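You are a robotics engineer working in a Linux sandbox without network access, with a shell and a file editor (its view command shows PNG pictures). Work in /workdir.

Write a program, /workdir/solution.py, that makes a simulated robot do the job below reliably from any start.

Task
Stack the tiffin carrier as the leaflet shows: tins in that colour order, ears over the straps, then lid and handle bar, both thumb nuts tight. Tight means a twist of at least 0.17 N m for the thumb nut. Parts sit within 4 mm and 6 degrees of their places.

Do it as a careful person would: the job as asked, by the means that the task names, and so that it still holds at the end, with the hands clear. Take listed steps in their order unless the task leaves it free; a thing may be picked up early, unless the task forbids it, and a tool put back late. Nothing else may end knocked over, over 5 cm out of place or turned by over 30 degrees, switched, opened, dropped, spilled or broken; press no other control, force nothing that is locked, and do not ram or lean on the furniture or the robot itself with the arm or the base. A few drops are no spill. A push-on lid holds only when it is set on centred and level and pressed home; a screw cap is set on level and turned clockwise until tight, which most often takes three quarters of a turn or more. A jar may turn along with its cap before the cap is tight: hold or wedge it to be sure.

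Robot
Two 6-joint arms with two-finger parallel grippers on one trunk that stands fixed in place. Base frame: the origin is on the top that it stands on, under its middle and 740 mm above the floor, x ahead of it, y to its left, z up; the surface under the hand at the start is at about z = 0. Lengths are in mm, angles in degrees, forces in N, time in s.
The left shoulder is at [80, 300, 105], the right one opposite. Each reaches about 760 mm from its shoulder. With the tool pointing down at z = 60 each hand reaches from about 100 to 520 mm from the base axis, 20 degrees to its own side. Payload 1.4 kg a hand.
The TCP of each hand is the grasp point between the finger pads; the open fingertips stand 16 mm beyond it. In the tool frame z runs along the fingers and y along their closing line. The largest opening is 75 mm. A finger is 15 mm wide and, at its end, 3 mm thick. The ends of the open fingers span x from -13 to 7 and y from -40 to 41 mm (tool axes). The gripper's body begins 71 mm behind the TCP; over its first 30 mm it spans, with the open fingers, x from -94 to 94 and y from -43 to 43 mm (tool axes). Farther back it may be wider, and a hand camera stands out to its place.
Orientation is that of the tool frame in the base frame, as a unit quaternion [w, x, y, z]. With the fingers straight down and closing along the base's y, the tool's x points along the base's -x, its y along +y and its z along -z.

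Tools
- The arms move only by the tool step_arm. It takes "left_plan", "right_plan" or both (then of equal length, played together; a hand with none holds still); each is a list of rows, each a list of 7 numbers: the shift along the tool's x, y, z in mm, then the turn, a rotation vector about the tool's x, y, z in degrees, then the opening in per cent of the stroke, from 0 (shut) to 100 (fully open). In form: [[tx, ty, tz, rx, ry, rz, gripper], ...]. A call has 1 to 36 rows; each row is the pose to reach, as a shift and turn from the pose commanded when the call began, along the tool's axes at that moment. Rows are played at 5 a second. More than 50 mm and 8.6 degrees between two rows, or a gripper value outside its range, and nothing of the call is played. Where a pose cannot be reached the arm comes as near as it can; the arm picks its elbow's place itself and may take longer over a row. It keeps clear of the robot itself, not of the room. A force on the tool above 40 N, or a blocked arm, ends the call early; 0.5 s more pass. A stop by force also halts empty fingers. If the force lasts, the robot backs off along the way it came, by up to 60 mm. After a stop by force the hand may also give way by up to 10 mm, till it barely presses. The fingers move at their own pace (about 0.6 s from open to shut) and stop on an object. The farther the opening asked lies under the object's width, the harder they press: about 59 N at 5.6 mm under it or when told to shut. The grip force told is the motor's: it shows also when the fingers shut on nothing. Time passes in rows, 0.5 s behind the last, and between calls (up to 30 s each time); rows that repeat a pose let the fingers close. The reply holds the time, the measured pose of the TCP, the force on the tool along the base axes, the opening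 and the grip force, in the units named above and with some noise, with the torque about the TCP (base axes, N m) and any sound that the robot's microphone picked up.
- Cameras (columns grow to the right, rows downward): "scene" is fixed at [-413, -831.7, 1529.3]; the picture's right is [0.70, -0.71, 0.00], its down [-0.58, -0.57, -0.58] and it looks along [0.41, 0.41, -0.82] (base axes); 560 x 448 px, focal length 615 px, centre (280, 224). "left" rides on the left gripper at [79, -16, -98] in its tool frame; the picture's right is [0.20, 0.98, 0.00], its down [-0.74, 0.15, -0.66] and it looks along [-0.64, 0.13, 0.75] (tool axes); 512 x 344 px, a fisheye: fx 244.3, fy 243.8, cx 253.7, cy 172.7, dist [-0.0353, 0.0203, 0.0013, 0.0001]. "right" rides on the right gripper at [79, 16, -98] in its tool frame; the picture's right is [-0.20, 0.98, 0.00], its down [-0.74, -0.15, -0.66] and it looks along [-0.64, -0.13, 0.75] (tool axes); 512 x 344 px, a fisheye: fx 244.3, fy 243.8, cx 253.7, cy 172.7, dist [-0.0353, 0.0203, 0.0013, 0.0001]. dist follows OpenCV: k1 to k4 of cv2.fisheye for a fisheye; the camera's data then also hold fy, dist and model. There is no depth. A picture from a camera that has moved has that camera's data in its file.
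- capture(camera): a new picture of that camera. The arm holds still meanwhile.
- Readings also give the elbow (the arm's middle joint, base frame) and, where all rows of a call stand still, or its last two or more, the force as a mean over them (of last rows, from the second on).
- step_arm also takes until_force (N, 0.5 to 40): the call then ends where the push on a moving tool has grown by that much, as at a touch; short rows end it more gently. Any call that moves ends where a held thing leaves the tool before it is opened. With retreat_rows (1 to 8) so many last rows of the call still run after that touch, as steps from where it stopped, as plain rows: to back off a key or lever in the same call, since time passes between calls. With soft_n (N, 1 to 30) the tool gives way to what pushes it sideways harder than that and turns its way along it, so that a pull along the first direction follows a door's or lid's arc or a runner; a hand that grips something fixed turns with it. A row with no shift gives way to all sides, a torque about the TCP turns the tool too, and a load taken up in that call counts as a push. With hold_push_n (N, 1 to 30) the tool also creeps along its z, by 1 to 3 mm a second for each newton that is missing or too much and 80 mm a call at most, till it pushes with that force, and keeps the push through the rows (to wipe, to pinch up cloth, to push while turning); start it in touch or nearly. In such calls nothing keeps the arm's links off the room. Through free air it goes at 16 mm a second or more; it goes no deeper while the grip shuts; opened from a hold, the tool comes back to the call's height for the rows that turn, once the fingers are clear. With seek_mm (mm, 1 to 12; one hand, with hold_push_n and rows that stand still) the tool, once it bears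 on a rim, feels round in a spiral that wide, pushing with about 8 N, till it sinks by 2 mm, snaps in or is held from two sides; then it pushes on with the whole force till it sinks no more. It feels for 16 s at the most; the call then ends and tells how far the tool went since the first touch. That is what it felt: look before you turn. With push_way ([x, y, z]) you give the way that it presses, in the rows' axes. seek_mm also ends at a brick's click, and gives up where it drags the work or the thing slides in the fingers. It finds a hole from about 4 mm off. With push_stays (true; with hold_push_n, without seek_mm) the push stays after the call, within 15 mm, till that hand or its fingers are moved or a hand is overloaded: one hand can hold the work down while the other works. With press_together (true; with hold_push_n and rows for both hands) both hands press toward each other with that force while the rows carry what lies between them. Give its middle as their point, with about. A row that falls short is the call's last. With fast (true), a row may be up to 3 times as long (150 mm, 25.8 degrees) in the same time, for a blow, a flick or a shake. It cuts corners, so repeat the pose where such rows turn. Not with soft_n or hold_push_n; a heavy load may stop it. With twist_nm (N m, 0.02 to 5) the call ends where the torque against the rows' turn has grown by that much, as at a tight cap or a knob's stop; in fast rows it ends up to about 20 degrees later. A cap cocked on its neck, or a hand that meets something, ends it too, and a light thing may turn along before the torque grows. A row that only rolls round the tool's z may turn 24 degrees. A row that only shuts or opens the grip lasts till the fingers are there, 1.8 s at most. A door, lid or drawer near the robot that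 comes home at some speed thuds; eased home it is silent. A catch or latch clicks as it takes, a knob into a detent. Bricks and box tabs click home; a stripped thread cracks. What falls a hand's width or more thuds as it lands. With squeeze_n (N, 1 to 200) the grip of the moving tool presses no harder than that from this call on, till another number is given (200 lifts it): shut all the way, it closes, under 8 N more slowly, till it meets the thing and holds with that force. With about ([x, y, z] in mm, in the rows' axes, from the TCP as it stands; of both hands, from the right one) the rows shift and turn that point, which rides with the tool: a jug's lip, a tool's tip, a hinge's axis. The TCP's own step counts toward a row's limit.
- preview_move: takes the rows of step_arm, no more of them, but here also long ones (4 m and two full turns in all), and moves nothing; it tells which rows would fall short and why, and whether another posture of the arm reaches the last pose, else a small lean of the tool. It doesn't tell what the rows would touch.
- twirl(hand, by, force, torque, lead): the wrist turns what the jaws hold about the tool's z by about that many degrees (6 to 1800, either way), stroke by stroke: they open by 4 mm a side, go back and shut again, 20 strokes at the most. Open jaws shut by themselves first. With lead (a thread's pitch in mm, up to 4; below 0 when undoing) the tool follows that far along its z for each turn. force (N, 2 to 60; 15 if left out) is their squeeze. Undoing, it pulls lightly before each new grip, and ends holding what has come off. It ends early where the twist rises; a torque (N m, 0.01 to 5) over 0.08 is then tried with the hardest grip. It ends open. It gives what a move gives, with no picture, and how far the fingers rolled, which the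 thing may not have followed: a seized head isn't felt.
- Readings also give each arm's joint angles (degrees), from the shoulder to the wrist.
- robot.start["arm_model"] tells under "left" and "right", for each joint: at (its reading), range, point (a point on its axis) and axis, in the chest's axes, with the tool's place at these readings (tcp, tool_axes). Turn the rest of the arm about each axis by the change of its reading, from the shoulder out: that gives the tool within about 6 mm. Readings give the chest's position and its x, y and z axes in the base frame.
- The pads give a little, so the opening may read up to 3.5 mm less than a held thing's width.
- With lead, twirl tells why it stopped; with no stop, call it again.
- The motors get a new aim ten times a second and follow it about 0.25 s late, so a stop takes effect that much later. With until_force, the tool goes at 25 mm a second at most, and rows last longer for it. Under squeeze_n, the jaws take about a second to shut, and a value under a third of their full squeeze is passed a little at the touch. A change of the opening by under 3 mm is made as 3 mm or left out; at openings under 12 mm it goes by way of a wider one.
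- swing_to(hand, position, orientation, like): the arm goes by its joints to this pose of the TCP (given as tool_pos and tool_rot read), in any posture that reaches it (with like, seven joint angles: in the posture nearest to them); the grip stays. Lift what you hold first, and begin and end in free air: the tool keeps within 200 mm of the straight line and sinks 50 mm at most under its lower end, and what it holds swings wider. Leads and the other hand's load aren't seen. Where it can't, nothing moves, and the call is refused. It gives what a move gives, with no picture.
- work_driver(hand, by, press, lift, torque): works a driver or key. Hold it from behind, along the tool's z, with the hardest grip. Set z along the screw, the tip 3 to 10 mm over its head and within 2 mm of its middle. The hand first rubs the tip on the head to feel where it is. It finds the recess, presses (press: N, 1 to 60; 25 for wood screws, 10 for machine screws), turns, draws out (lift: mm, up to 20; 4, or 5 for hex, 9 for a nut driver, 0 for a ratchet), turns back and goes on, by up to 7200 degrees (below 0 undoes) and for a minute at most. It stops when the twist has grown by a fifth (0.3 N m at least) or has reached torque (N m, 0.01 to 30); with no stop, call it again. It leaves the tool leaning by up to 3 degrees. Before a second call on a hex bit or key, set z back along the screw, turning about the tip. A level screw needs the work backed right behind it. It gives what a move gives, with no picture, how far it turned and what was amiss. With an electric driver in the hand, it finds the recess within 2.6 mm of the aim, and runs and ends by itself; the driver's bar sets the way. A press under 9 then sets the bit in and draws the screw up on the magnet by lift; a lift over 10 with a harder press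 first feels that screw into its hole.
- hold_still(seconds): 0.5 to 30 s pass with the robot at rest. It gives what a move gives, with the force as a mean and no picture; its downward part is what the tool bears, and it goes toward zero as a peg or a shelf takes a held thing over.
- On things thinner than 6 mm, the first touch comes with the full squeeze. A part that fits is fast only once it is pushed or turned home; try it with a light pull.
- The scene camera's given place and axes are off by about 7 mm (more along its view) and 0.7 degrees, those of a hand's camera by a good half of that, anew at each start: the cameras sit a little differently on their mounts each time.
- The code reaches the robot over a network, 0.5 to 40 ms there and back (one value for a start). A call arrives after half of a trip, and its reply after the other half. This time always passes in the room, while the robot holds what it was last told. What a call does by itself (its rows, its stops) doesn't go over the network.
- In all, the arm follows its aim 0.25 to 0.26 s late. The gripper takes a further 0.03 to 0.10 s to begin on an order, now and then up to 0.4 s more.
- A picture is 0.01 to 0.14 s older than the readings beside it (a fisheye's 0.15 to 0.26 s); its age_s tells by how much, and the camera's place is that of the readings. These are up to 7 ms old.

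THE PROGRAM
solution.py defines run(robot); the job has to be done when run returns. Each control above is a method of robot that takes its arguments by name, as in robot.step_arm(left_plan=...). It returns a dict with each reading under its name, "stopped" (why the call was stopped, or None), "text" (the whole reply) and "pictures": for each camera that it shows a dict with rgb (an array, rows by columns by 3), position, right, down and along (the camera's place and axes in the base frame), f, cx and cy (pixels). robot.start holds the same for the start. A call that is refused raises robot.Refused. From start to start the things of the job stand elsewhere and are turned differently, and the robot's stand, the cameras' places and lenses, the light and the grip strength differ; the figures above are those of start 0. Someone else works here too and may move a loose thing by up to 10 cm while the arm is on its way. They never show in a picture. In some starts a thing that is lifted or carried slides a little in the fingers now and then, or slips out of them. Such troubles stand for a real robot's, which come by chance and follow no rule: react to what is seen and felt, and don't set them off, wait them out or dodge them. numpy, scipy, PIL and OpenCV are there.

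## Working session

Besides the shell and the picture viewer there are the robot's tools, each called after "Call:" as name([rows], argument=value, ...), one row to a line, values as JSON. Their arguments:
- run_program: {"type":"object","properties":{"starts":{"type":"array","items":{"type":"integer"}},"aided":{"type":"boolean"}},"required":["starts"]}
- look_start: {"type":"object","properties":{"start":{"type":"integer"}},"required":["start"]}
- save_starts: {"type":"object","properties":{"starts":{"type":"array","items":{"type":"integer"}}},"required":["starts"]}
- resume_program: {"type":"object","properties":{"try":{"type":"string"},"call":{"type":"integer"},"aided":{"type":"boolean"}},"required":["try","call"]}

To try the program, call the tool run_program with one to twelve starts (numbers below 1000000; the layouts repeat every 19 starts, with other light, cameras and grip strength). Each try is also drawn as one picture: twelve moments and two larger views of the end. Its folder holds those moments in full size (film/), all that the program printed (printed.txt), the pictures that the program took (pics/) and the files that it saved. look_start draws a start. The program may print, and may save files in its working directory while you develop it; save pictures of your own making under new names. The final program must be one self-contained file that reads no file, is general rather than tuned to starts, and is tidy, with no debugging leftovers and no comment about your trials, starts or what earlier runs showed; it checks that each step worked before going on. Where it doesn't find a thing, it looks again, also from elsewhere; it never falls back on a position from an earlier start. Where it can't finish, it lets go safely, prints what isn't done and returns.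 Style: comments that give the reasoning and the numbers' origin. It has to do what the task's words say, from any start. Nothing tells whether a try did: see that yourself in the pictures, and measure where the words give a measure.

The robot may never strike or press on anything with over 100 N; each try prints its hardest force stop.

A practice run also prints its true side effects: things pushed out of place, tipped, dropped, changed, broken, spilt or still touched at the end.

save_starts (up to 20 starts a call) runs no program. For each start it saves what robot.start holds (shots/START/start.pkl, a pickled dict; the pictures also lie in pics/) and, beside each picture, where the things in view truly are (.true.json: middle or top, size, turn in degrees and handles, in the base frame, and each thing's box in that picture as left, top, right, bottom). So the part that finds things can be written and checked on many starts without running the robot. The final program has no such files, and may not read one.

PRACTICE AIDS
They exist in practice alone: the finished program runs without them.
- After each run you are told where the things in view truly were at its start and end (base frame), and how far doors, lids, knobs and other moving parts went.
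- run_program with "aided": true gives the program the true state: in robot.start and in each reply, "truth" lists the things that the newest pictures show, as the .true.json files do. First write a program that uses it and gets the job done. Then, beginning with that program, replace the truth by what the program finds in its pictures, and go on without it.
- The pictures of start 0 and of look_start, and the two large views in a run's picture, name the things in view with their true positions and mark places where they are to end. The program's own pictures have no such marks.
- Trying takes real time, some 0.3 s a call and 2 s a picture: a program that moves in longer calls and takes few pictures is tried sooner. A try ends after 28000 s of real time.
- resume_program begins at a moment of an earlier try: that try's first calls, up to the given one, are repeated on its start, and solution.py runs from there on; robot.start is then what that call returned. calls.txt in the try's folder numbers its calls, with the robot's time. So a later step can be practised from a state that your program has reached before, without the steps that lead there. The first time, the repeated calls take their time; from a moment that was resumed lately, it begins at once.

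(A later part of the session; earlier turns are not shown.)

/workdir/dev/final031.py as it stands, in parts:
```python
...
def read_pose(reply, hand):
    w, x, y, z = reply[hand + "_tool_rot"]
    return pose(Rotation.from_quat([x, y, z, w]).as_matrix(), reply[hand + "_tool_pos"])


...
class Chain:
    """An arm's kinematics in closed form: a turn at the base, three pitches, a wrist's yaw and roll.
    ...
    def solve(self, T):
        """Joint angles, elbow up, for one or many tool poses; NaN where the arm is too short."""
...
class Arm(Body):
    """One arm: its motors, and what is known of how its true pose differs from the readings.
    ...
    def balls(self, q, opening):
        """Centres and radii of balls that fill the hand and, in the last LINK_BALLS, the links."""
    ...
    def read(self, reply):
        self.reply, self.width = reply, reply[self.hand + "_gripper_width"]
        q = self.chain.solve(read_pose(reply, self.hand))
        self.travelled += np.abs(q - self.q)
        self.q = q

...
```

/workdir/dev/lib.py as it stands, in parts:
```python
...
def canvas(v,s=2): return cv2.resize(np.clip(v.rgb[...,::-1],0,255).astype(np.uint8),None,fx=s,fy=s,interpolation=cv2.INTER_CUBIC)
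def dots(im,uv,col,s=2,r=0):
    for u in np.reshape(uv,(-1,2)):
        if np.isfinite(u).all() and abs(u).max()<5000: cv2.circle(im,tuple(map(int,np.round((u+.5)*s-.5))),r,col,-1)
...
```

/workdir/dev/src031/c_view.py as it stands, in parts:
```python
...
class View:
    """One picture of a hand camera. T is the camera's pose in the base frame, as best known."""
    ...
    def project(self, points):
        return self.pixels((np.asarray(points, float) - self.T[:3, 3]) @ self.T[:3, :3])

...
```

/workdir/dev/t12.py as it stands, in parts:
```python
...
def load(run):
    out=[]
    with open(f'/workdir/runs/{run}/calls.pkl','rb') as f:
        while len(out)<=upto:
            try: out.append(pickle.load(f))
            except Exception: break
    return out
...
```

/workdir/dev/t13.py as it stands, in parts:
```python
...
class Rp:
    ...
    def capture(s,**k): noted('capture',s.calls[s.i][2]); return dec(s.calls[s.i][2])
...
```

```bash
cd /workdir && sed -n '640,720p' runs/031_start109/calls.txt | awk '{printf "%s:%s:%s ", $1,$2,substr($4,1,4)}'; echo; ls runs/031_start109/pics | grep png | sort -n | awk -F_ '$1>640 && $1<740' | tr '\n' ' '; cat src/h_hand.py
```

```text
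640:868.6:step 641:873.5:step 642:874.7:step 643:877.2:step 644:878.2:hold 645:878.2:capt 646:880.9:step 647:881.8:step 648:882.9:step 649:883.7:swin 650:884.4:step 651:885.4:hold 652:885.4:capt 653:887.2:step 654:891.4:step 655:892.4:swin 656:894.8:step 657:895.8:hold 658:895.8:capt 659:898.1:step 660:899.2:hold 661:899.2:capt 662:902.5:step 663:903.5:hold 664:903.5:capt 665:907.1:step 666:908.1:hold 667:908.1:capt 668:915.0:step 669:916.0:hold 670:916.0:capt 671:917.8:step 672:918.5:step 673:919.3:step 674:920.0:step 675:920.7:step 676:921.4:step 677:922.6:step 678:924.3:step 679:925.3:hold 680:925.3:capt 681:930.6:step 682:931.6:hold 683:931.6:capt 684:933.7:step 685:935.2:hold 686:936.7:hold 687:937.4:swin 688:939.2:step 689:940.2:hold 690:940.2:capt 691:942.1:step 692:943.1:hold 693:943.2:capt 694:944.9:step 695:946.5:hold 696:948.0:hold 697:948.8:swin 698:950.5:step 699:951.5:hold 700:951.5:capt 701:954.4:step 702:955.3:swin 703:958.0:step 704:959.0:hold 705:959.0:capt 706:962.2:step 707:965.3:step 708:966.3:hold 709:966.3:capt 710:968.0:step 711:969.2:step 712:970.3:step 713:971.8:step 714:972.8:hold 715:972.8:capt 716:975.1:step 717:976.1:hold 718:976.2:capt 719:979.5:step 720:980.5:hold 
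642_right.png 648_right.png 655_right.png 661_right.png 667_right.png 673_right.png 680_right.png 686_right.png 692_right.png 698_right.png 706_right.png 712_left.png 715_left.png 718_left.png 721_left.png 724_left.png 734_left.png 738_left.png 

# ---------------------------------------------------------------- taking and setting down

LIFT = 45.0  # a part is approached from, and lifted to, this height above its place
FINGERTIP = np.array([1.0, 0.0, 12.0])  # where small things are held, in the tool frame


def holds(shape, count, any_lean=False):
    """Random ways to hold a part, as tool poses in its frame, and how awkward each is.

    The fingers close level, and may lean about their closing line. At 22 degrees their tapered ends point straight
    down; beyond -25 the gripper and beyond 45 the camera comes down to the table.
    """
    yaw, side = CHANCE.uniform(-180, 180, count), np.zeros(count)
    lean = CHANCE.uniform(*((-180, 180) if any_lean else (-20, 45)), count)
    half_turn = CHANCE.choice([0, 180], count)
    if shape is TIN:
        # By its wall, 40 degrees or more from the ears: it is wider than the hand opens.
        around = CHANCE.uniform(40, 140, count) * CHANCE.choice(BOTH, count)
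        yaw, on_pad, on_part = around + 90 + half_turn, [-2, 0, -1], spin(2, around) @ [TIN.RIM, 0, TIN.RIM_Z]
    elif shape is BAR:
        yaw, side, on_pad, on_part = half_turn, CHANCE.uniform(-30, 30, count), [0, 0, 5], BAR.GRIP_Z * UP
    else:
        on_pad, on_part = FINGERTIP, NUT.MIDDLE if shape is NUT else (LID.KNOB_TOP - 4.5) * UP
    axes = tool_axes(yaw, lean, side)
    return pose(axes, on_part - axes @ on_pad), ((lean - 22) / 12) ** 2 + (side / 10) ** 2


class Handling(Planner):
    """Finding, taking and setting down loose parts."""

    def __init__(self, world):
        super().__init__(world)
        self.level_spots = []

    def alone(self, arm):
        self.park(arm.other)
        return arm

    def nearer(self, point):
        """The nearer arm, unless only the other one's hand is empty."""
        return min(self.world.arms, key=lambda arm: (bool(arm.held), apart(arm.chain.base, point)))

    def find(self, part):
        """Look over the table, outward from where it last was, until the part is known."""
        spots = np.mgrid[140:560:40, -520:460:40, 10:11].reshape(3, -1).T.astype(float)
        for solid in self.world.solids():
            spots = spots[solid.distance(spots + 20 * UP) > 5]
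        # A part that has been seen before can't have gone far.
        worth, eyes = np.exp(-apart(spots, part.last_seen) / (400 if self.world.settling else 150)), []
        far = min(340, 0.75 * part.shape.sight)
        for _ in range(20):
            if part.T is not None:
                return
            middle = spots[np.argmax((apart(spots[:, None], spots) < 90) @ worth)]
            self.view(self.alone(self.nearer(middle)), middle, 0.7 * far, far, eyes[-2:], steepness=45, without=self.world.parts)
            view = self.world.view
            eyes.append(view.T[:3, 3])
            shown = view.shows(view.project(spots)) & (np.linalg.norm(spots - eyes[-1], axis=1) < 0.9 * part.shape.sight)
            for solid in self.world.solids():
                shown &= ~solid.hides(eyes[-1], spots, 0)
            worth *= np.where(shown, 0.3, 1) * np.where(apart(spots, middle) < 90, 0.6, 1)
        if part.T is None:
            raise Setback("the %s is nowhere to be seen" % part.name)

    def find_frame(self):
        """See the frame and what is stacked on it, wherever it has been pushed."""
        world, eyes = self.world, []
        for attempt in range(8):
            self.find(world.frame)
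            world.loosen(world.frame, (2 + 2 * attempt) ** 2 * NUDGED)
            arm, top = self.alone(self.nearer(world.frame.middle())), max(part.middle()[2] for part in world.stack())
            seen = self.view(arm, world.frame.middle() + (top + 20) * UP, 230, 320, eyes[-2:], without=world.parts)
            eyes.append(arm.camera.middle())
            if any(part in seen for part in world.stack() if not (part.shape.bold or part.shape.round)):
                return
            if len(world.stack()) > 1:
                world.search_stack()
        raise Setback("the frame is nowhere to be seen")

    def examine(self, part):
        """Look at a loose part from close by until two looks from different sides agree on how it lies."""
        eyes, agreed = [], 0
        for _ in range(8):
            self.find(part)
            before, arm = part.place(), self.alone(self.nearer(part.middle()))
            seen = self.view(arm, apply(before, part.shape.balls[:, :3]), *part.shape.close, eyes[-2:], without=[part])
            eyes.append(arm.camera.middle())
            same = part in seen and tilt(inv(before) @ part.place()) < 8 and apart(part.middle(), before[:3, 3]) < 4
            agreed = agreed + 1 if same else int(part in seen)
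            if agreed >= 2:
                return
        raise Setback("it isn't clear how the %s lies" % part.name)

    def lift_for(self, part):
        """How far a part has to rise straight up to be free; in the frame, past the studs."""
        return max(LIFT, self.world.in_frame(part) * (FRAME.STUD_TOP + 5 - part.middle()[2]))

    def plan_hold(self, arm, part, uses=()):
        """A hold by which this arm can take the part and bring it to each of `uses`, and the turn to give it there."""
        any_lean = part.shape is NUT and not uses
        count = 15000 if any_lean else 6000
        tools, cost = holds(part.shape, count, any_lean)
        turns = upright(0 * UP, CHANCE.uniform(0, 360, count) if part.shape.round else CHANCE.choice([0, 180], count))
        taken = part.place() @ tools
        stations = [taken, raised(taken, self.lift_for(part))] + [use @ turns @ tools for use in uses]
        if part.shape is TIN and uses:
            # The camera should see a stud come up under an ear.
            for depth in (10, 25, 45, 70):
                under = [np.array([s * SPAN, 0, TIN.EAR_FOOT - depth]) for s in BOTH]
                cost += 2 * np.all([self.hidden(arm, point, tools, TIN.solids) for point in under], axis=0)
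        if part.shape is NUT:
            # Both fingers have to come equally near to the table, however it lies.
            cost += (taken[:, 2, 1] / 0.04) ** 2
            if uses:
                cost[self.behind_handle(arm, uses[0][:3, 3], stations[2])] = np.inf
        index = self.best(arm, stations, cost, part.shape.width + 20, [part])
        return None if index is None else (tools[index], turns[index])

    def take(self, arm, part, uses=()):
        """Pick up a part. Returns the turn about its axis with which it can be brought to `uses`."""
        world, width = self.world, part.shape.width
        for _ in range(4):
            plan, before = self.plan_hold(arm, part, uses), part.place()
            if plan is None:
                raise Setback("the %s hand can't take the %s where it lies" % (arm.hand, part.name))
            hold, turn = plan
            self.travel(arm, arm.posture(raised(before @ hold, LIFT)), width + 20)
            # Someone may have moved it while the arm was on its way.
            if part not in world.look(arm):
                world.forget(part)
                raise Setback("the %s isn't where it was" % part.name)
            moved = gap(before, part.place())
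            if np.linalg.norm(moved[:3]) < 6 and np.linalg.norm(moved[3:]) < 8:
                break
        else:
            raise Setback("the %s doesn't lie still" % part.name)
        goal = part.place() @ hold
        arm.glide(raised(goal, 3))
        arm.settle(goal, 1.2 if part.shape.round else 2.0)
        arm.grip(0, squeeze_n=200)
        say("closed", part.name, arm.width, arm.reply[arm.hand + "_finger_force"], gap(goal, arm.place()))  # dev
        if arm.grips(part.shape):
            world.hand_over(part, arm, spread_of(1.5, 1, 2, 0 if part.shape.round else 3))
            was = part.T  # dev
            if self.lift(arm):
                say("in hand", gap(was, part.T), np.sqrt(world.doubt(arm, part).diagonal()), "sag", arm.sag)  # dev
                if not part.shape.round and abs(heading((hold @ part.T)[:3, 0])) > 20:
                    raise Setback("the %s isn't held as planned" % part.name)
                return turn
            arm.glide(raised(goal, 1))
        self.let_go(arm, None, width)
        raise Setback("the %s didn't come along" % part.name)

    def lift(self, arm):
        """Raise the held part clear. Returns whether it is then seen in the hand."""
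        part, low, caged = arm.held, arm.place(), self.world.in_frame(arm.held)
        if caged and part.shape is TIN and self.sees_load(arm):
            # A tilted tin jams between the straps: level it about its ears first.
            ears = TIN.EAR_FOOT * UP
            level = upright(apply(part.place(), ears) - ears, heading(part.place()[:3, 0])) @ inv(part.T)
            if arm.can_glide(level):
                arm.glide(level, free=False)
        arm.rise(self.lift_for(part), free=not caged)
        seen = self.sees_load(arm)
        # The motors tell about 4 N for a tin, and 11 N or more with the carrier hanging on it.
        if caged and not self.world.shows_stack(self.world.seen) and arm.feels("contact_force")[2] < -7.5:
            arm.glide(low, free=False)
            self.let_go(arm, None, part.shape.width)
            raise Setback("the %s is jammed in the frame" % part.name)
        return seen

    def sees_load(self, arm):
        """Look at the held part, which may have slid between the pads or swung about their closing line."""
        slid = carry(inv(arm.held.T)) * [4, 1, 4, 3, 12, 3]
        for spread in (spread_of(0.2, 0.2, 0.2, 0.1), slid @ slid.T):
            self.world.loosen(arm.held, spread)
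            if arm.held in self.world.look(arm):
                return True
        return False

    def let_go(self, arm, parent, width):
        """Open just enough, and rise clear."""
        arm.grip(width + 14)
        if arm.held:
            self.world.hand_over(arm.held, parent, spread_of(1.5, 1.5, 2, 1))
        arm.sag = np.zeros(6)
        arm.rise(35)

    def set_down(self, arm):
        """Stand the held part where a tin stood, as the board is level there; if it can be, in both arms' reach."""
        part, count, solids = arm.held, 12000, self.world.solids([arm.held])
        spots = CHANCE.choice(self.level_spots, count)
        # A nut that was taken tipped over can't be brought quite upright. From under 28 degrees it falls on its hub;
        # from up to 110 it stays on its rim, to be taken once more.
        tip = CHANCE.uniform(-110, 110, count) * (part.shape is NUT)
        rights_itself, sine, cosine = np.abs(tip) < 28, np.abs(np.sin(np.radians(tip))), np.cos(np.radians(tip))
        height = np.max([r * sine - z * cosine for r, z in ((NUT.HUB, 0), (NUT.RIM, NUT.FOOT), (NUT.RIM, NUT.TOP))], axis=0)
        axes = spin(2, CHANCE.uniform(0, 360, count)) @ rot(np.outer(tip, unit(part.T[1, :3] * LEVEL)))
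        places = pose(axes, spots + np.outer(height, UP))
        tools = places @ inv(part.T)
        cost = np.abs(tip) + 100 * ~rights_itself + np.max([apart(spots, each.chain.base) for each in self.world.arms], 0) / 3
        cost[np.min([solid.distance(spots + 12 * UP) for solid in solids], axis=0) < 30] = np.inf
        index = self.best(arm, [raised(tools, 10), raised(tools, LIFT)], cost, arm.width + 14, ())
        if index is None:
            raise Setback("there is no place to set the %s down" % part.name)
        self.travel(arm, arm.posture(raised(tools[index], LIFT)))
        self.sees_load(arm)
        goal = places[index] @ inv(part.T)
        arm.glide(raised(goal, 6))
        arm.glide(raised(goal, -1.5), 3, free=False)
        self.let_go(arm, None, part.shape.width)
        say("set down", spots[index], tip[index])  # dev
        rests = upright(spots[index], heading(axes[index][:, 0])) if rights_itself[index] else places[index]
        self.world.assume(part, rests, spread_of(3, 1, 1, 3))
        if part not in self.world.look(arm) or tilt(part.place()) > 5:
            self.examine(part)

    def recover(self):
        """After a setback: get both hands clear and empty, and learn what became of what they held."""
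        world = self.world
        for arm in world.arms:
            part, arm.reserved = arm.held, []
            arm.note(arm.robot.hold_still(seconds=1.0))
            if part and arm.grips(part.shape):
                self.lift(arm)
            elif part:
                self.let_go(arm, None, part.shape.width)
                world.loosen(part, spread_of(5, 5, 10, 5))
                if part not in world.look(arm):
                    world.forget(part)
            elif self.room(arm, arm.q[None])[0] < 15:
                self.let_go(arm, None, min(arm.width, NUT.width))
        try:
            if world.frame.T is None or not world.shows_stack(world.seen):
                self.find_frame()
        finally:
            for arm in world.arms:
                if arm.held:
                    self.set_down(self.alone(arm))
```

```bash
cd /workdir && cat runs/031_start109/pics/738_left.json | head -c 900; echo; cat dev/lib.py; sed -n 60,207p src/a_core.py; python3 - <<'E'
import cv2,numpy as np
ims=[cv2.imread('/workdir/runs/031_start109/pics/%d_left.png'%i)[::-1,::-1] for i in (734,738,745,748,755,764)]
cv2.imwrite('/tmp/a.jpg',np.vstack([np.hstack(ims[:3]),np.hstack(ims[3:])]))
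E
```

```text
{"position": [130.8, 219.2, 70.3], "right": [0.309, 0.9498, -0.0493], "down": [0.0779, 0.0264, 0.9966], "along": [0.9479, -0.3118, -0.0658], "f": 244.3, "cx": 253.7, "cy": 172.7, "fy": 243.8, "dist": [-0.0353, 0.0203, 0.0013, 0.0001], "model": "fisheye", "age_s": 0.17}
import pickle,json,sys,glob,time,os
for _f in sorted(glob.glob('/workdir/src/*.py')): exec(compile(open(_f).read(),_f,'exec'))
np.set_printoptions(precision=2,suppress=True,linewidth=200,floatmode='fixed',sign=' ')
def canvas(v,s=2): return cv2.resize(np.clip(v.rgb[...,::-1],0,255).astype(np.uint8),None,fx=s,fy=s,interpolation=cv2.INTER_CUBIC)
def dots(im,uv,col,s=2,r=0):
    for u in np.reshape(uv,(-1,2)):
        if np.isfinite(u).all() and abs(u).max()<5000: cv2.circle(im,tuple(map(int,np.round((u+.5)*s-.5))),r,col,-1)
def tile(ims,cols):
    ims=list(ims)
    while len(ims)%cols: ims.append(np.zeros_like(ims[0]))
    return np.vstack([np.hstack(ims[i:i+cols]) for i in range(0,len(ims),cols)])
def shifted(T, step):
    return pose(None, step) @ T


def raised(T, height):
    return shifted(T, UP * height)


def upright(point, yaw=0.0):
    return pose(spin(2, yaw), point)


def tilt(T):
    return np.degrees(np.arccos(np.clip(T[..., 2, 2], -1, 1)))


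def apart(a, b):
    """Distance as seen from above."""
    return np.linalg.norm(np.subtract(a, b)[..., :2], axis=-1)


def most(verdicts):
    return len(verdicts) >= 6 and np.mean(verdicts) > 0.6


def wrap(a, period=360.0):
    return (a + period / 2) % period - period / 2


def heading(v):
    return float(np.degrees(np.arctan2(v[1], v[0])))


def flat(angle):
    a = np.radians(angle)
    return np.array([np.cos(a), np.sin(a), 0.0])


def tool_axes(yaw, lean=0.0, side=0.0):
    """Fingers down, the camera looking along `yaw`; `lean` swings the fingertips that way."""
    return spin(2, yaw) @ spin(0, side) @ spin(1, -np.asarray(lean, float)) @ FINGERS_DOWN


def read_pose(reply, hand):
    w, x, y, z = reply[hand + "_tool_rot"]
    return pose(Rotation.from_quat([x, y, z, w]).as_matrix(), reply[hand + "_tool_pos"])


def spin(axis, deg):
    """Rotation matrices about one of the axes (0, 1, 2) for an array of angles."""
    a = np.radians(np.asarray(deg, float))
    R = np.zeros(a.shape + (3, 3))
    i, j = (axis + 1) % 3, (axis + 2) % 3
    R[..., axis, axis] = 1
    R[..., i, i] = R[..., j, j] = np.cos(a)
    R[..., j, i] = np.sin(a)
    R[..., i, j] = -np.sin(a)
    return R


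class Chain:
    """An arm's kinematics in closed form: a turn at the base, three pitches, a wrist's yaw and roll.

    Angles count from the posture HOME, in which every joint's axis lies along a base axis,
    and in the sense of that base axis, so they mean the same for both arms.
    """
    MOVING = [0, 1, 3, 4, 5, 6]
    HOME = np.array([0.0, 0.0, 90.0, 90.0, 90.0, 0.0])
    AXES = [2, 1, 1, 1, 0, 2]

    def __init__(self, start, hand):
        model = start["arm_model"][hand]
        chest = pose(np.array(start["chest axes"]).T, start["chest position"])
        T, points, signs = chest, [], []
        for j, home, k in zip(self.MOVING, self.HOME, self.AXES):
            axis, point = unit(model["axis"][j]), np.array(model["point"][j])
            points.append(apply(T, point))
            signs.append(np.sign((T[:3, :3] @ axis)[k]))
            R = rot(axis * (home - model["at"][j]))
            T = T @ pose(R, point - R @ point)
        self.sign = np.array(signs)
        self.range = np.sort((np.array(model["range"])[self.MOVING] - self.HOME[:, None]) * self.sign[:, None])
        self.base = points[0] * LEVEL
        # The last two axes meet in one point, which lies in the arm's upright plane.
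        wrist = np.array([points[5][0], 0.0, points[4][2]])
        plane = np.array([self.base, *points[1:4], wrist, wrist])
        plane[:, 1] = self.base[1]
        self.links = np.diff(np.vstack([plane, apply(T, model["tcp"])]), axis=0)
        # The upper arm and the forearm: their lengths, and their angles from the vertical at HOME.
        self.lengths = np.linalg.norm(self.links[1:3], axis=1)
        self.rest = np.arctan2(self.links[1:3, 0], self.links[1:3, 2])

    def frames(self, q):
        """Tool pose, the joints' places and the joints' axes; q may hold many postures."""
        q = np.asarray(q, float)
        R, p, points, axes = np.eye(3), np.broadcast_to(self.base, q.shape[:-1] + (3,)), [], []
        for j, k in enumerate(self.AXES):
            R = R @ spin(k, q[..., j])
            points.append(p)
            axes.append(R[..., k])
            p = p + R @ self.links[j]
        return pose(R @ FINGERS_DOWN, p), np.stack(points, -2), np.stack(axes, -2)

    def forward(self, q):
        return self.frames(q)[0]

    def jacobian(self, q):
        """Tool shift (mm) and turn (degrees) for each joint's degree."""
        T, points, axes = self.frames(q)
        return np.vstack([np.radians(np.cross(axes, T[:3, 3] - points)).T, axes.T])

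    def solve(self, T):
        """Joint angles, elbow up, for one or many tool poses; NaN where the arm is too short."""
        R = T[..., :3, :3] @ FINGERS_DOWN
        wrist = T[..., :3, 3] - R @ self.links[5] - self.base
        turn = np.degrees(np.arctan2(wrist[..., 1], wrist[..., 0]))
        M = spin(2, -turn) @ R
        pitch = np.degrees(np.arctan2(M[..., 0, 2], M[..., 2, 2]))
        yaw = np.degrees(np.arcsin(np.clip(-M[..., 1, 2], -1, 1)))
        roll = np.degrees(np.arctan2(M[..., 1, 0], M[..., 1, 1]))
        last = spin(1, pitch) @ self.links[3]
        x = np.hypot(wrist[..., 0], wrist[..., 1]) - last[..., 0] - self.links[0][0]
        z = wrist[..., 2] - last[..., 2] - self.links[0][2]
        (upper, fore), rest = self.lengths, self.rest
        with np.errstate(invalid="ignore"):
            bend = np.arccos((x * x + z * z - upper ** 2 - fore ** 2) / (2 * upper * fore))
        shoulder = np.arctan2(x, z) - np.arctan2(fore * np.sin(bend), upper + fore * np.cos(bend))
        shoulder, elbow = np.degrees(shoulder - rest[0]), np.degrees(bend - rest[1] + rest[0])
        return np.stack([turn, shoulder, elbow, pitch - shoulder - elbow, yaw, roll], -1)

    def margin(self, q):
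        """Degrees left to the nearest joint limit. Near full stretch, 3 mm of reach count as a degree."""
        bend = np.radians(q[..., 2]) + self.rest[1] - self.rest[0]
        reach = self.lengths.sum() * (1 - np.cos(bend / 2))
        spare = np.minimum(q - self.range[:, 0], self.range[:, 1] - q).min(-1)
        return np.nan_to_num(np.minimum(spare, reach / 3), nan=-99.0)

    def burden(self, q):
        """The torque (N m) that the arm's own weight puts on each joint, from guessed masses (kg)."""
        T, points, axes = self.frames(q)
        _, shoulder, elbow, pitch, wrist, _ = np.moveaxis(points, -2, 0)
        lumps = [(1.5, (shoulder + elbow) / 2), (1.0, (elbow + pitch) / 2), (0.5, wrist + 55 * axes[..., 4, :]),
                 (0.4, wrist), (0.6, T[..., :3, :] @ [-40, 0, -90, 1])]
        torque = np.zeros(np.shape(q))
        for last, (mass, middle) in enumerate(lumps, 2):
            lever = middle[..., None, :] - points[..., :last, :]
            torque[..., :last] += (np.cross(lever, -9.81e-3 * mass * UP) * axes[..., :last, :]).sum(-1)
        return torque
```

View /tmp/a.jpg

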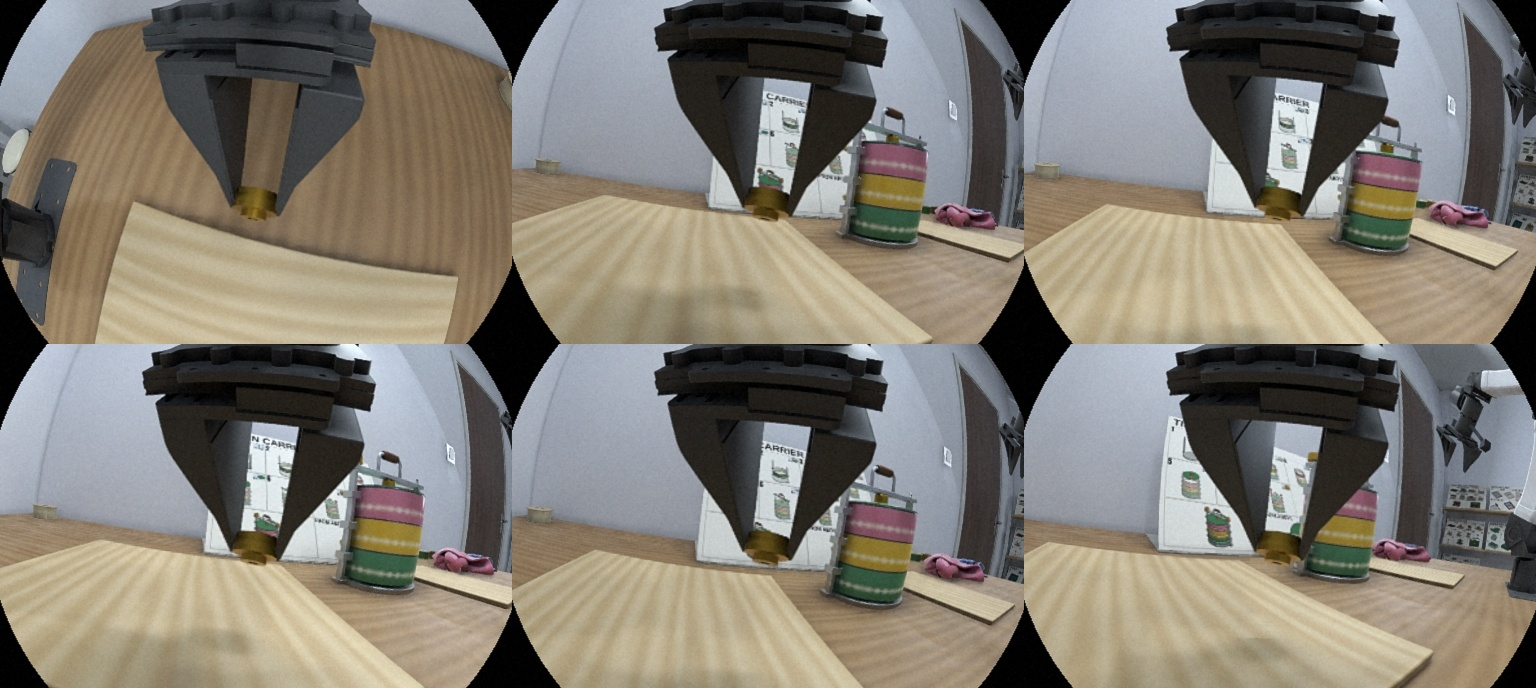

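```bash
cd /workdir && export OMP_NUM_THREADS=1 && sed -n 1,75p src/c_view.py | grep -n "def \|class " ; cat > /tmp/p.py <<'E'
exec(open('/workdir/dev/lib.py').read())
st=pickle.load(open('/workdir/shots/0/start.pkl','rb'))
ch=Chain(st,'left'); print(ch.base, ch.links)
def V(f):
    d=json.load(open(f+'.json')); d['rgb']=cv2.imread(f+'.png')[...,::-1]; return View(d)
v=V('/workdir/runs/031_start109/pics/734_left'); print(v.T)
im=canvas(v,3)
for z,col in ((0,(0,0,255)),(20,(0,255,0))):
  for x in (-36,36):
    dots(im,v.project(np.array([[ch.base[0]+x,ch.base[1]+y,z] for y in range(-100,101,10)],float)),col,3,2)
im=im[::-1,::-1][300:,:600]
s=V('/workdir/runs/031_start109/pics/000_scene'); im2=canvas(s,3)
for z,col in ((0,(0,0,255)),(20,(0,255,0))):
 for sg in (1,-1):
  for x in (-36,36):
    dots(im2,s.project(np.array([[ch.base[0]+x,sg*ch.base[1]+y,z] for y in range(-100,101,10)],float)),col,3,1)
cv2.imwrite('/tmp/a.jpg',np.hstack([im,im2[:732,200:1100]]))
E
rm /tmp/a.jpg; python3 /tmp/p.py
```

```text
5:def traits(rgb):
16:def contrast(inner, outer, kind):
30:def finger_hulls(opening):
40:class View:
43:    def __init__(self, picture, gain=1.0):
55:    def mask_gripper(self, mount, opening):
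64:    def pixels(self, points):
71:    def project(self, points):
74:    def on_level(self, uv, z):
[  59.90  299.90    0.00] [[  20.00    0.00  105.10]
 [  -0.01    0.00  264.03]
 [ 245.00    0.00   60.03]
 [   0.02    0.00  -74.01]
 [   0.00    0.00    0.00]
 [ -43.97   -0.04 -166.31]]
[[ -0.98  -0.03  -0.21 333.30]
 [ -0.10   0.93   0.35 330.20]
 [  0.18   0.36  -0.91 185.00]
 [  0.00   0.00   0.00   1.00]]Traceback (most recent call last):
  File "/tmp/p.py", line 12, in <module>
    s=V('/workdir/runs/031_start109/pics/000_scene'); im2=canvas(s,3)
  File "/tmp/p.py", line 5, in V
    d=json.load(open(f+'.json')); d['rgb']=cv2.imread(f+'.png')[...,::-1]; return View(d)
                                                                                  ~~~~^^^
  File "/workdir/src/c_view.py", line 45, in __init__
    self.focal = np.array([picture["f"], picture["fy"]])
                                         ~~~~~~~^^^^^^
KeyError: 'fy'
```

View /tmp/a.jpg

```text
The path /tmp/a.jpg does not exist. Please provide a valid path.
```

```bash
cd /workdir && export OMP_NUM_THREADS=1 && python3 - <<'E'
s=open('/tmp/p.py').read()
s=s.replace("s=V('/workdir/runs/031_start109/pics/000_scene'); im2=canvas(s,3)","""d=json.load(open('/workdir/runs/031_start109/pics/000_scene.json'))
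class S:
    def project(s,p):
        c=(p-d['position'])@np.array([d['right'],d['down'],d['along']]).T
        return c[:,:2]/c[:,2:]*d['f']+[d['cx'],d['cy']]
s=S(); im2=cv2.resize(cv2.imread('/workdir/runs/031_start109/film/11_1474s.png'),None,fx=3,fy=3,interpolation=cv2.INTER_CUBIC); print(im2.shape)""")
open('/tmp/p.py','w').write(s)
E
python3 /tmp/p.py | tail -1
```

```text
(1200, 1920, 3)
```

View /tmp/a.jpg

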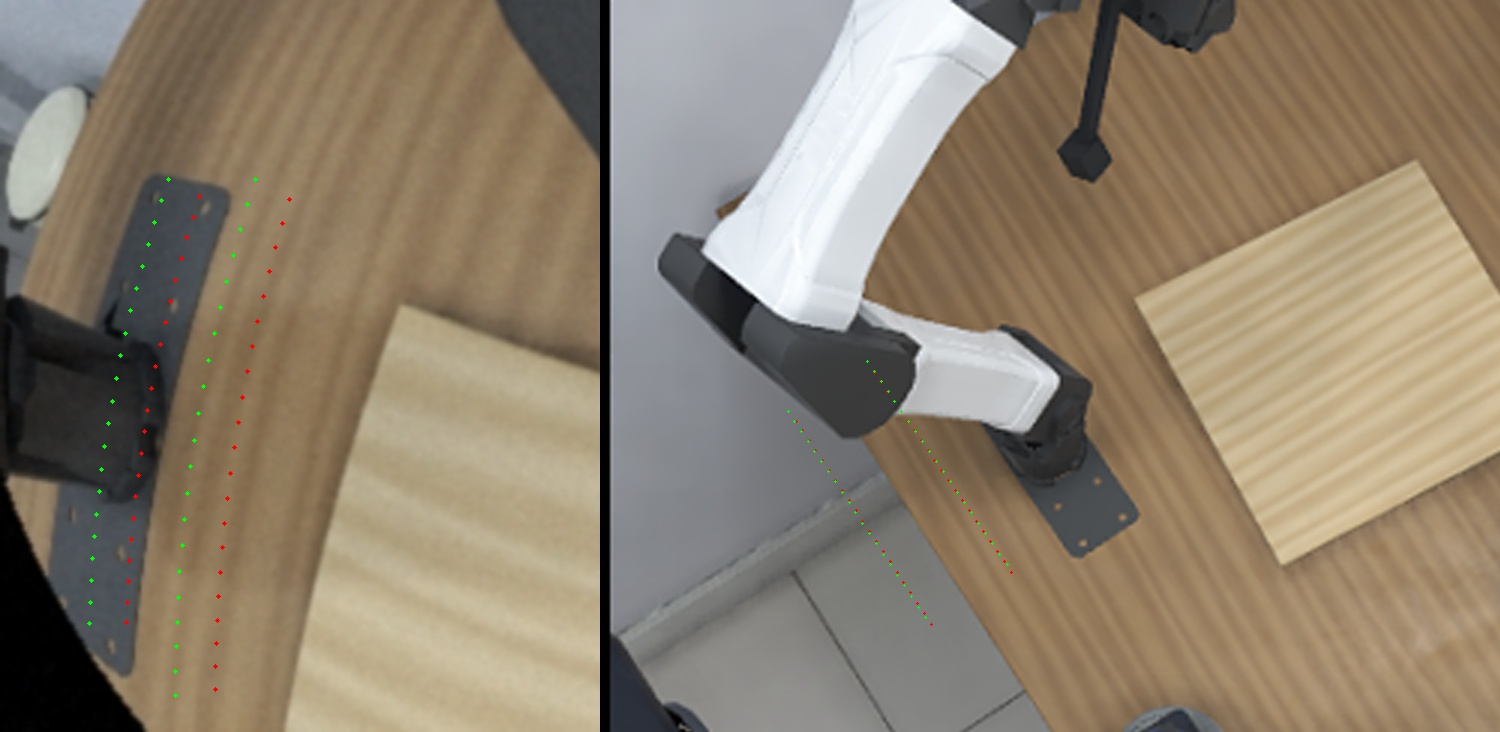

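```bash
cd /workdir && cat > solution.py <<'E'
import pickle
def run(robot):
    print(robot.start['text'][:1500])
    pickle.dump(dict(robot.start), open('st.pkl','wb'))
    robot.capture(camera='scene'); robot.capture(camera='left'); robot.capture(camera='right')
E
```

```text
(no output)
```

Call:
resume_program(try="031_start109", call=684)

```text
start 109: the program ran to its end; ended at 934 s after 3 calls; force stops 1, the hardest at 45 N; side effects: tiffin nut0 is still touched; picture: runs/033_start109/film.png
truly, at the start (base frame, mm): tiffin carrier frame middle [382.0, -67.0, 86.0], turned -91.0 degrees; tiffin tin middle [420.0, -255.0, 31.0], turned -90.0 degrees; tiffin tin middle [245.0, 167.0, 31.0], turned -96.0 degrees; tiffin tin middle [394.0, 151.0, 31.0], turned -96.0 degrees; tiffin lid middle [259.0, -265.0, 22.0], turned 18.0 degrees; handle bar middle [407.0, 265.0, 30.0], turned 177.0 degrees; thumb nut middle [309.0, 376.0, 12.0], turned -2.0 degrees; thumb nut middle [430.0, 328.0, 15.0], turned 78.0 degrees; parts board middle [345.0, -254.0, 4.0], turned -90.0 degrees; parts board middle [326.0, 219.0, 4.0], turned -96.0 degrees; face towel middle [451.0, -458.0, 24.0], its own corners [[440.0, -392.0, 18.0], [481.0, -469.0, 3.0], [481.0, -397.0, 22.0], [351.0, -553.0, 4.0]], 24% lying open; tiffin carrier leaflet middle [611.0, -38.0, 133.0], turned -91.0 degrees; gift napkin middle [461.0, -628.0, 18.0], its own corners [[406.0, -704.0, 25.0], [506.0, -669.0, 2.0], [506.0, -670.0, 20.0], [362.0, -624.0, 5.0]], 22% lying open; ribbon spool middle [677.0, -595.0, 15.0], turned 90.0 degrees
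truly, at the end (base frame, mm): tiffin carrier frame middle [384.0, -66.0, 86.0], turned -93.0 degrees; tiffin tin middle [385.0, -65.0, 31.0], turned -93.0 degrees; tiffin tin middle [385.0, -65.0, 72.0], turned -93.0 degrees; tiffin tin middle [385.0, -65.0, 113.0], turned -93.0 degrees; tiffin lid middle [385.0, -66.0, 143.0], turned 41.0 degrees; handle bar middle [384.0, -65.0, 179.0], turned 88.0 degrees; thumb nut middle [236.0, 160.0, 44.0], turned 174.0 degrees; thumb nut middle [387.0, 3.0, 170.0], turned 40.0 degrees; parts board middle [326.0, 219.0, 4.0], turned -96.0 degrees; face towel middle [451.0, -458.0, 24.0], its own corners [[440.0, -392.0, 18.0], [481.0, -469.0, 3.0], [481.0, -397.0, 22.0], [351.0, -553.0, 4.0]], 24% lying open; parts board middle [345.0, -254.0, 4.0], turned -90.0 degrees; gift napkin middle [461.0, -628.0, 18.0], its own corners [[406.0, -704.0, 25.0], [506.0, -669.0, 2.0], [506.0, -670.0, 20.0], [362.0, -624.0, 5.0]], 22% lying open; tiffin carrier leaflet middle [611.0, -38.0, 133.0], turned -91.0 degrees
clock: 933.7
left_tool_pos: [242.7, 174.5, 43.1]
left_tool_rot: [0.358, 0.257, 0.896, -0.057]
left_contact_force: [-2.1, 2.3, 5.1]
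left_torque: [0.3, 0.85, -0.19]
left_gripper_width: 22.0
left_finger_force: 60.4
left_joint angles: [41.8, -40.0, 0.0, 156.7, 22.1, 101.3, 5.7]
left_elbow: [-52.0, 400.2, 307.1]
right_tool_pos: [267.2, -473.0, 303.0]
right_tool_rot: [0.37, 0.334, 0.858, -0.122]
right_contact_force: [0.9, 1.3, -0.4]
right_torque: [0.03, -0.02, -0.01]
right_gripper_width: 36.9
right_finger_force: 0.1
right_joint angles: [-40.7, -21.0, 0.0, 88.2, 66.9, 89.1, 2.2]
right_elbow: [3.9, -250.9, 352.1]
left joints allow a turn about the tool's z of: [140.0, -120.0]
chest position: [-0.0, 0.0, 105.1]
chest axes: [[1.0, 0.0, 0.0], [0.0, 1.0, 0.0], [0.0, 0.0, 1.0]]
stops so far: 1, the hardest at 45 N
stopped in row 5 (left hand): the force on the tool passed its limit at 45 N (the readings are from after the stop) (hand on the robot's body); the commanded pose is now the measured one
```

```bash
cd /workdir && ls runs/033_start109/pics | tail; python3 - <<'E'
import cv2,numpy as np,glob
f=sorted(glob.glob('/workdir/runs/033_start109/pics/*scene.png'))[-1]
im=cv2.imread(f); print(im.shape)
cv2.imwrite('/tmp/b.jpg',cv2.resize(im[0:260,40:340],None,fx=4,fy=4,interpolation=cv2.INTER_CUBIC))
E
cat > /tmp/p.py <<'E'
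exec(open('/workdir/dev/lib.py').read())
st=pickle.load(open('/workdir/runs/033_start109/st.pkl','rb'))
s0=pickle.load(open('/workdir/shots/0/start.pkl','rb'))
class R: start=s0
a=Arm(R,'left'); q=a.chain.solve(read_pose(st,'left')); print(q, a.chain.range)
c,r=a.balls(q,22)
print(np.c_[c,r][-32:])
E
python3 /tmp/p.py; grep -a "^[0-9]* [0-9]*s left stand" runs/032_start109/dev.txt
```

```text
741_scene.json
741_scene.png
742_left.json
742_left.png
743_right.json
743_right.png
(448, 560, 3)
[-41.73 -40.13  66.76 -67.91  11.18   5.49] [[-173.00  148.00]
 [ -88.00  118.00]
 [ -88.00   85.00]
 [-178.00   -2.00]
 [ -88.00   88.00]
 [-118.00  118.00]]
[[221.47 208.05  82.27  10.25]
 [223.62 143.08 148.55  22.00]
 [237.69 167.18 150.91  22.00]
 [251.75 191.27 153.26  22.00]
 [203.82 156.71 127.42  22.00]
 [217.89 180.80 129.78  22.00]
 [231.96 204.90 132.14  22.00]
 [183.41 170.76 105.63  22.00]
 [197.47 194.86 107.99  22.00]
 [211.54 218.95 110.35  22.00]
 [194.94 191.43 158.14  31.00]
 [173.80 201.21 184.26  31.00]
 [157.64 199.43 108.88   7.00]
 [150.22 204.54 100.96   7.00]
 [142.80 209.65  93.04   7.00]
 [135.37 214.76  85.11   7.00]
 [127.95 219.87  77.19   7.00]
 [112.48 230.51  60.69  19.00]
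 [198.19 176.57 228.39  36.00]
 [166.97 204.42 192.69  40.00]
 [131.10 236.41 248.98  45.00]
 [ 94.46 269.08 260.59  45.00]
 [ 57.82 301.76 272.21  45.00]
 [ 21.18 334.43 283.82  45.00]
 [-15.47 367.11 295.44  45.00]
 [-52.11 399.78 307.05  45.00]
 [-26.72 377.15 266.66  45.00]
 [ -1.33 354.51 226.27  45.00]
 [ 24.05 331.87 185.88  45.00]
 [ 49.44 309.23 145.49  45.00]
 [ 74.83 286.59 105.10  45.00]
 [ 59.90 299.90  30.00  65.00]]
974 1346s left stand [-14.06   5.95   4.18   0.44  -0.35   0.05] off [ 0.07 -0.16 -0.16 -5.58 -2.79  2.51] bend [0.00 0.04 0.08 0.35 1.29 0.49] cam [ 73.81 -15.76 -98.93] +- [0.64 0.57 0.52] fr [-0.11 -0.02 -0.16  0.04  0.09 -0.12]
```

View /tmp/b.jpg

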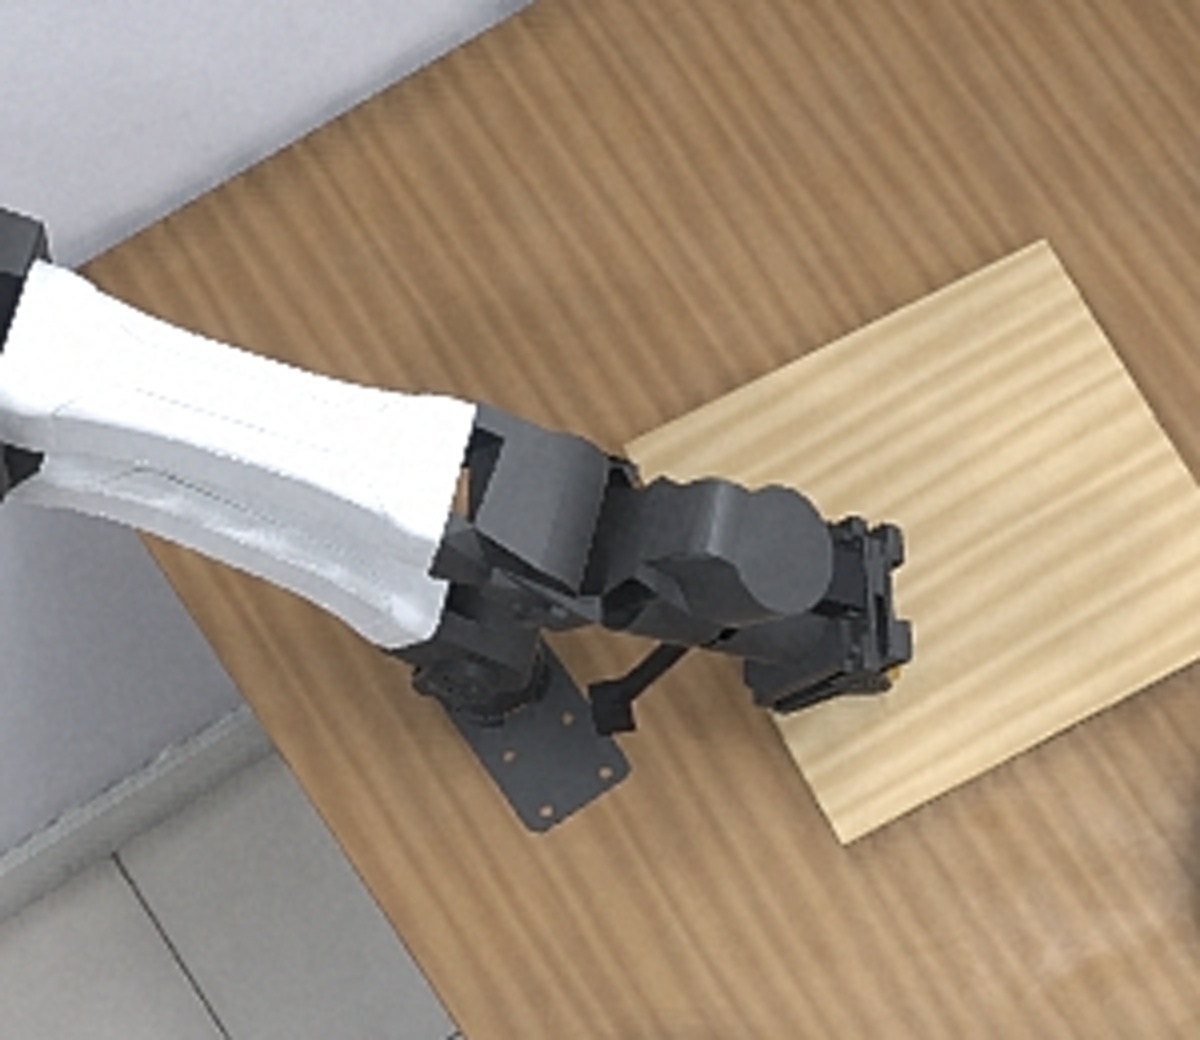

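```bash
cd /workdir && cat > dev/cams.py <<'E'
# camera places of a final-build try, by call number
import sys,glob,json,os
run,a,b=sys.argv[1],int(sys.argv[2]),int(sys.argv[3])
calls=[l.split() for l in open(f'/workdir/runs/{run}/calls.txt')]
pics=sorted(glob.glob(f'/workdir/runs/{run}/pics/*.json'),key=lambda f:int(os.path.basename(f).split('_')[0]))[3:]
pics=[p for p in pics if 'true' not in p]
k=0; line=''
for c in calls:
    n=int(c[0])
    if c[3]=='capture':
        if a<=n<=b:
            d=json.load(open(pics[k])); print(line,'|',n,os.path.basename(pics[k])[:-5],[round(x) for x in d['position']],[round(x,1) for x in d['along']]); line=''
        k+=1
    elif a<=n<=b: line+={'step_arm':'s','swing_to':'W','hold_still':'h'}.get(c[3],'?')
E
python3 dev/cams.py 031_start105 470 565; echo; python3 dev/cams.py 031_start108 680 735
```

```text
sssssssssssssh | 484 529_left [407, 96, 120] [0.8, -0.4, -0.4]
sh | 487 533_left [116, 204, 79] [0.9, -0.4, -0.0]
shhWsh | 494 540_left [114, 207, 114] [0.9, -0.4, -0.0]
sh | 497 543_left [109, 183, 72] [1.0, -0.2, 0.0]
shhsh | 503 550_left [109, 184, 110] [1.0, -0.2, 0.0]
Wsh | 507 554_left [118, 205, 76] [0.9, -0.4, -0.0]
shhWsh | 514 561_left [117, 208, 116] [0.9, -0.4, -0.0]
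sh | 517 565_left [113, 195, 74] [1.0, -0.3, 0.0]
shhWsh | 524 572_left [112, 197, 120] [1.0, -0.3, 0.0]
sh | 527 575_left [154, 253, 75] [0.6, -0.8, -0.0]
ssssh | 533 581_left [154, 253, 62] [0.6, -0.8, 0.0]
sh | 536 584_left [185, 313, 178] [0.3, -0.7, -0.6]
sh | 539 587_left [239, 120, 263] [-0.1, -0.5, -0.9]
sh | 542 591_left [221, 186, 199] [-0.3, -0.3, -0.9]
sh | 545 594_left [203, 306, 129] [-0.2, -0.9, -0.4]
sh | 548 597_left [329, 214, 171] [-0.4, -0.6, -0.7]
sh | 551 600_left [283, 279, 146] [0.1, -0.9, -0.5]
sh | 554 603_left [162, 258, 127] [0.3, -0.9, -0.3]
sWsh | 559 608_right [139, 61, 91] [0.7, 0.7, -0.1]

ssh | 683 739_right [248, -285, 244] [0.1, 0.9, -0.4]
ssssh | 689 746_right [248, -286, 243] [0.1, 0.9, -0.4]
sssWsh | 696 753_right [247, -285, 243] [0.1, 0.9, -0.4]
ssssh | 702 759_right [248, -285, 243] [0.1, 0.9, -0.4]
ssssh | 708 765_right [248, -285, 243] [0.1, 0.9, -0.4]
ssssh | 714 771_right [248, -285, 244] [0.1, 0.9, -0.4]
sssWsh | 721 779_right [248, -285, 243] [0.1, 0.9, -0.4]
sssh | 726 784_right [198, -150, 259] [0.9, -0.3, -0.4]
ssWsh | 732 790_left [294, -4, 256] [0.6, -0.8, 0.0]
```

```bash
cd /workdir && python3 dev/cams.py 031_start108 512 560; echo; python3 dev/cams.py 031_start108 40 260
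```

```text
 | 512 562_right [382, -246, 225] [0.0, 1.0, -0.3]
ssWsh | 518 568_left [286, 218, 134] [0.7, 0.6, -0.4]
sh | 521 571_left [415, 202, 180] [0.3, 0.5, -0.8]
sh | 524 574_left [410, 247, 186] [-0.1, 0.3, -0.9]
ssssh | 530 580_left [410, 248, 184] [-0.1, 0.3, -0.9]
sh | 533 584_left [110, 190, 76] [0.5, -0.9, -0.0]
shhWsh | 540 591_left [109, 193, 112] [0.5, -0.9, -0.0]
sh | 543 594_left [62, 141, 76] [0.9, -0.5, -0.0]
ssssh | 549 600_left [64, 138, 67] [0.9, -0.5, 0.0]
sh | 552 603_left [54, 121, 139] [0.9, -0.4, -0.3]
sh | 555 606_left [166, -8, 162] [0.5, 0.5, -0.7]
sWsh | 560 611_right [104, -14, 137] [0.5, 0.7, -0.4]

sh | 42 052_right [263, -234, 184] [0.9, 0.2, -0.4]
sh | 45 056_right [387, -221, 162] [0.4, -0.8, -0.5]
ssssh | 51 063_right [387, -222, 158] [0.4, -0.8, -0.5]
sh | 54 067_right [187, -200, 281] [0.6, 0.7, -0.4]
h | 56 069_right [187, -200, 281] [0.6, 0.7, -0.4]
sssh | 61 075_right [185, -203, 288] [0.6, 0.7, -0.4]
sh | 64 078_right [191, -199, 257] [0.6, 0.7, -0.5]
ssssssh | 72 087_right [192, -199, 258] [0.6, 0.7, -0.4]
sh | 75 091_right [196, -195, 252] [0.6, 0.7, -0.5]
h | 77 093_right [196, -195, 252] [0.6, 0.7, -0.5]
sh | 80 096_right [192, -198, 242] [0.6, 0.7, -0.4]
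sssssh | 87 104_right [192, -197, 242] [0.6, 0.7, -0.4]
sh | 90 107_right [196, -194, 236] [0.6, 0.7, -0.5]
sh | 93 111_right [194, -194, 125] [0.6, 0.7, -0.5]
sssssh | 100 119_right [194, -195, 119] [0.6, 0.7, -0.5]
ssh | 104 123_right [194, -196, 149] [0.6, 0.7, -0.5]
ssh | 108 128_right [209, -226, 221] [0.4, 0.7, -0.5]
sh | 111 132_right [40, 93, 168] [0.8, 0.3, -0.5]
sssh | 116 137_right [38, 93, 161] [0.8, 0.3, -0.5]
sh | 119 141_right [189, -202, 277] [0.6, 0.7, -0.4]
h | 121 143_right [189, -202, 277] [0.6, 0.7, -0.4]
sh | 124 146_right [175, -207, 287] [0.6, 0.7, -0.3]
ssh | 128 150_right [178, -208, 293] [0.6, 0.7, -0.4]
sh | 131 154_right [189, -198, 271] [0.6, 0.7, -0.4]
h | 133 156_right [189, -198, 271] [0.6, 0.7, -0.4]
ssssssshh | 143 167_right [189, -199, 249] [0.6, 0.7, -0.4]
ssh | 147 171_right [183, -209, 276] [0.7, 0.7, -0.2]
hsh | 151 176_right [75, -30, 142] [0.3, 0.9, -0.2]
ssssh | 157 182_right [76, -29, 132] [0.3, 0.9, -0.2]
sh | 160 186_right [88, -22, 163] [0.2, 0.9, -0.5]
ssssh | 166 192_right [87, -22, 159] [0.2, 0.9, -0.5]
sh | 169 196_right [190, -206, 280] [0.6, 0.7, -0.4]
ssh | 173 200_right [190, -202, 290] [0.6, 0.7, -0.4]
sh | 176 203_right [195, -196, 260] [0.6, 0.7, -0.5]
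sssh | 181 209_right [195, -196, 260] [0.6, 0.7, -0.5]
ssh | 185 213_right [199, -193, 254] [0.5, 0.6, -0.5]
h | 187 215_right [199, -193, 254] [0.5, 0.6, -0.5]
sh | 190 218_right [195, -197, 246] [0.6, 0.7, -0.5]
ssssh | 196 224_right [195, -196, 245] [0.6, 0.6, -0.5]
ssh | 200 229_right [199, -193, 238] [0.6, 0.6, -0.5]
sh | 203 232_right [196, -195, 170] [0.6, 0.6, -0.5]
ssh | 207 236_right [198, -194, 163] [0.6, 0.6, -0.5]
ssh | 211 241_right [197, -195, 193] [0.6, 0.6, -0.5]
ssh | 215 245_right [177, -205, 248] [0.6, 0.7, -0.5]
sh | 218 248_right [249, -17, 156] [0.4, 0.8, -0.4]
sssshhsh | 227 258_right [154, -150, 231] [0.5, 0.4, -0.7]
sh | 230 262_right [247, -16, 154] [0.4, 0.8, -0.4]
sh | 233 265_right [160, 2, 153] [0.4, 0.8, -0.4]
sssh | 238 270_right [161, 1, 154] [0.4, 0.8, -0.4]
sh | 241 274_right [190, -91, 279] [0.9, 0.0, -0.4]
ssh | 245 278_right [190, -93, 285] [0.9, 0.0, -0.4]
sh | 248 281_right [193, -88, 252] [0.9, 0.0, -0.4]
sssssh | 255 288_right [193, -89, 252] [0.9, 0.0, -0.4]
sh | 258 291_right [197, -85, 244] [0.9, -0.0, -0.4]
h | 260 294_right [197, -85, 244] [0.9, -0.0, -0.4]
```

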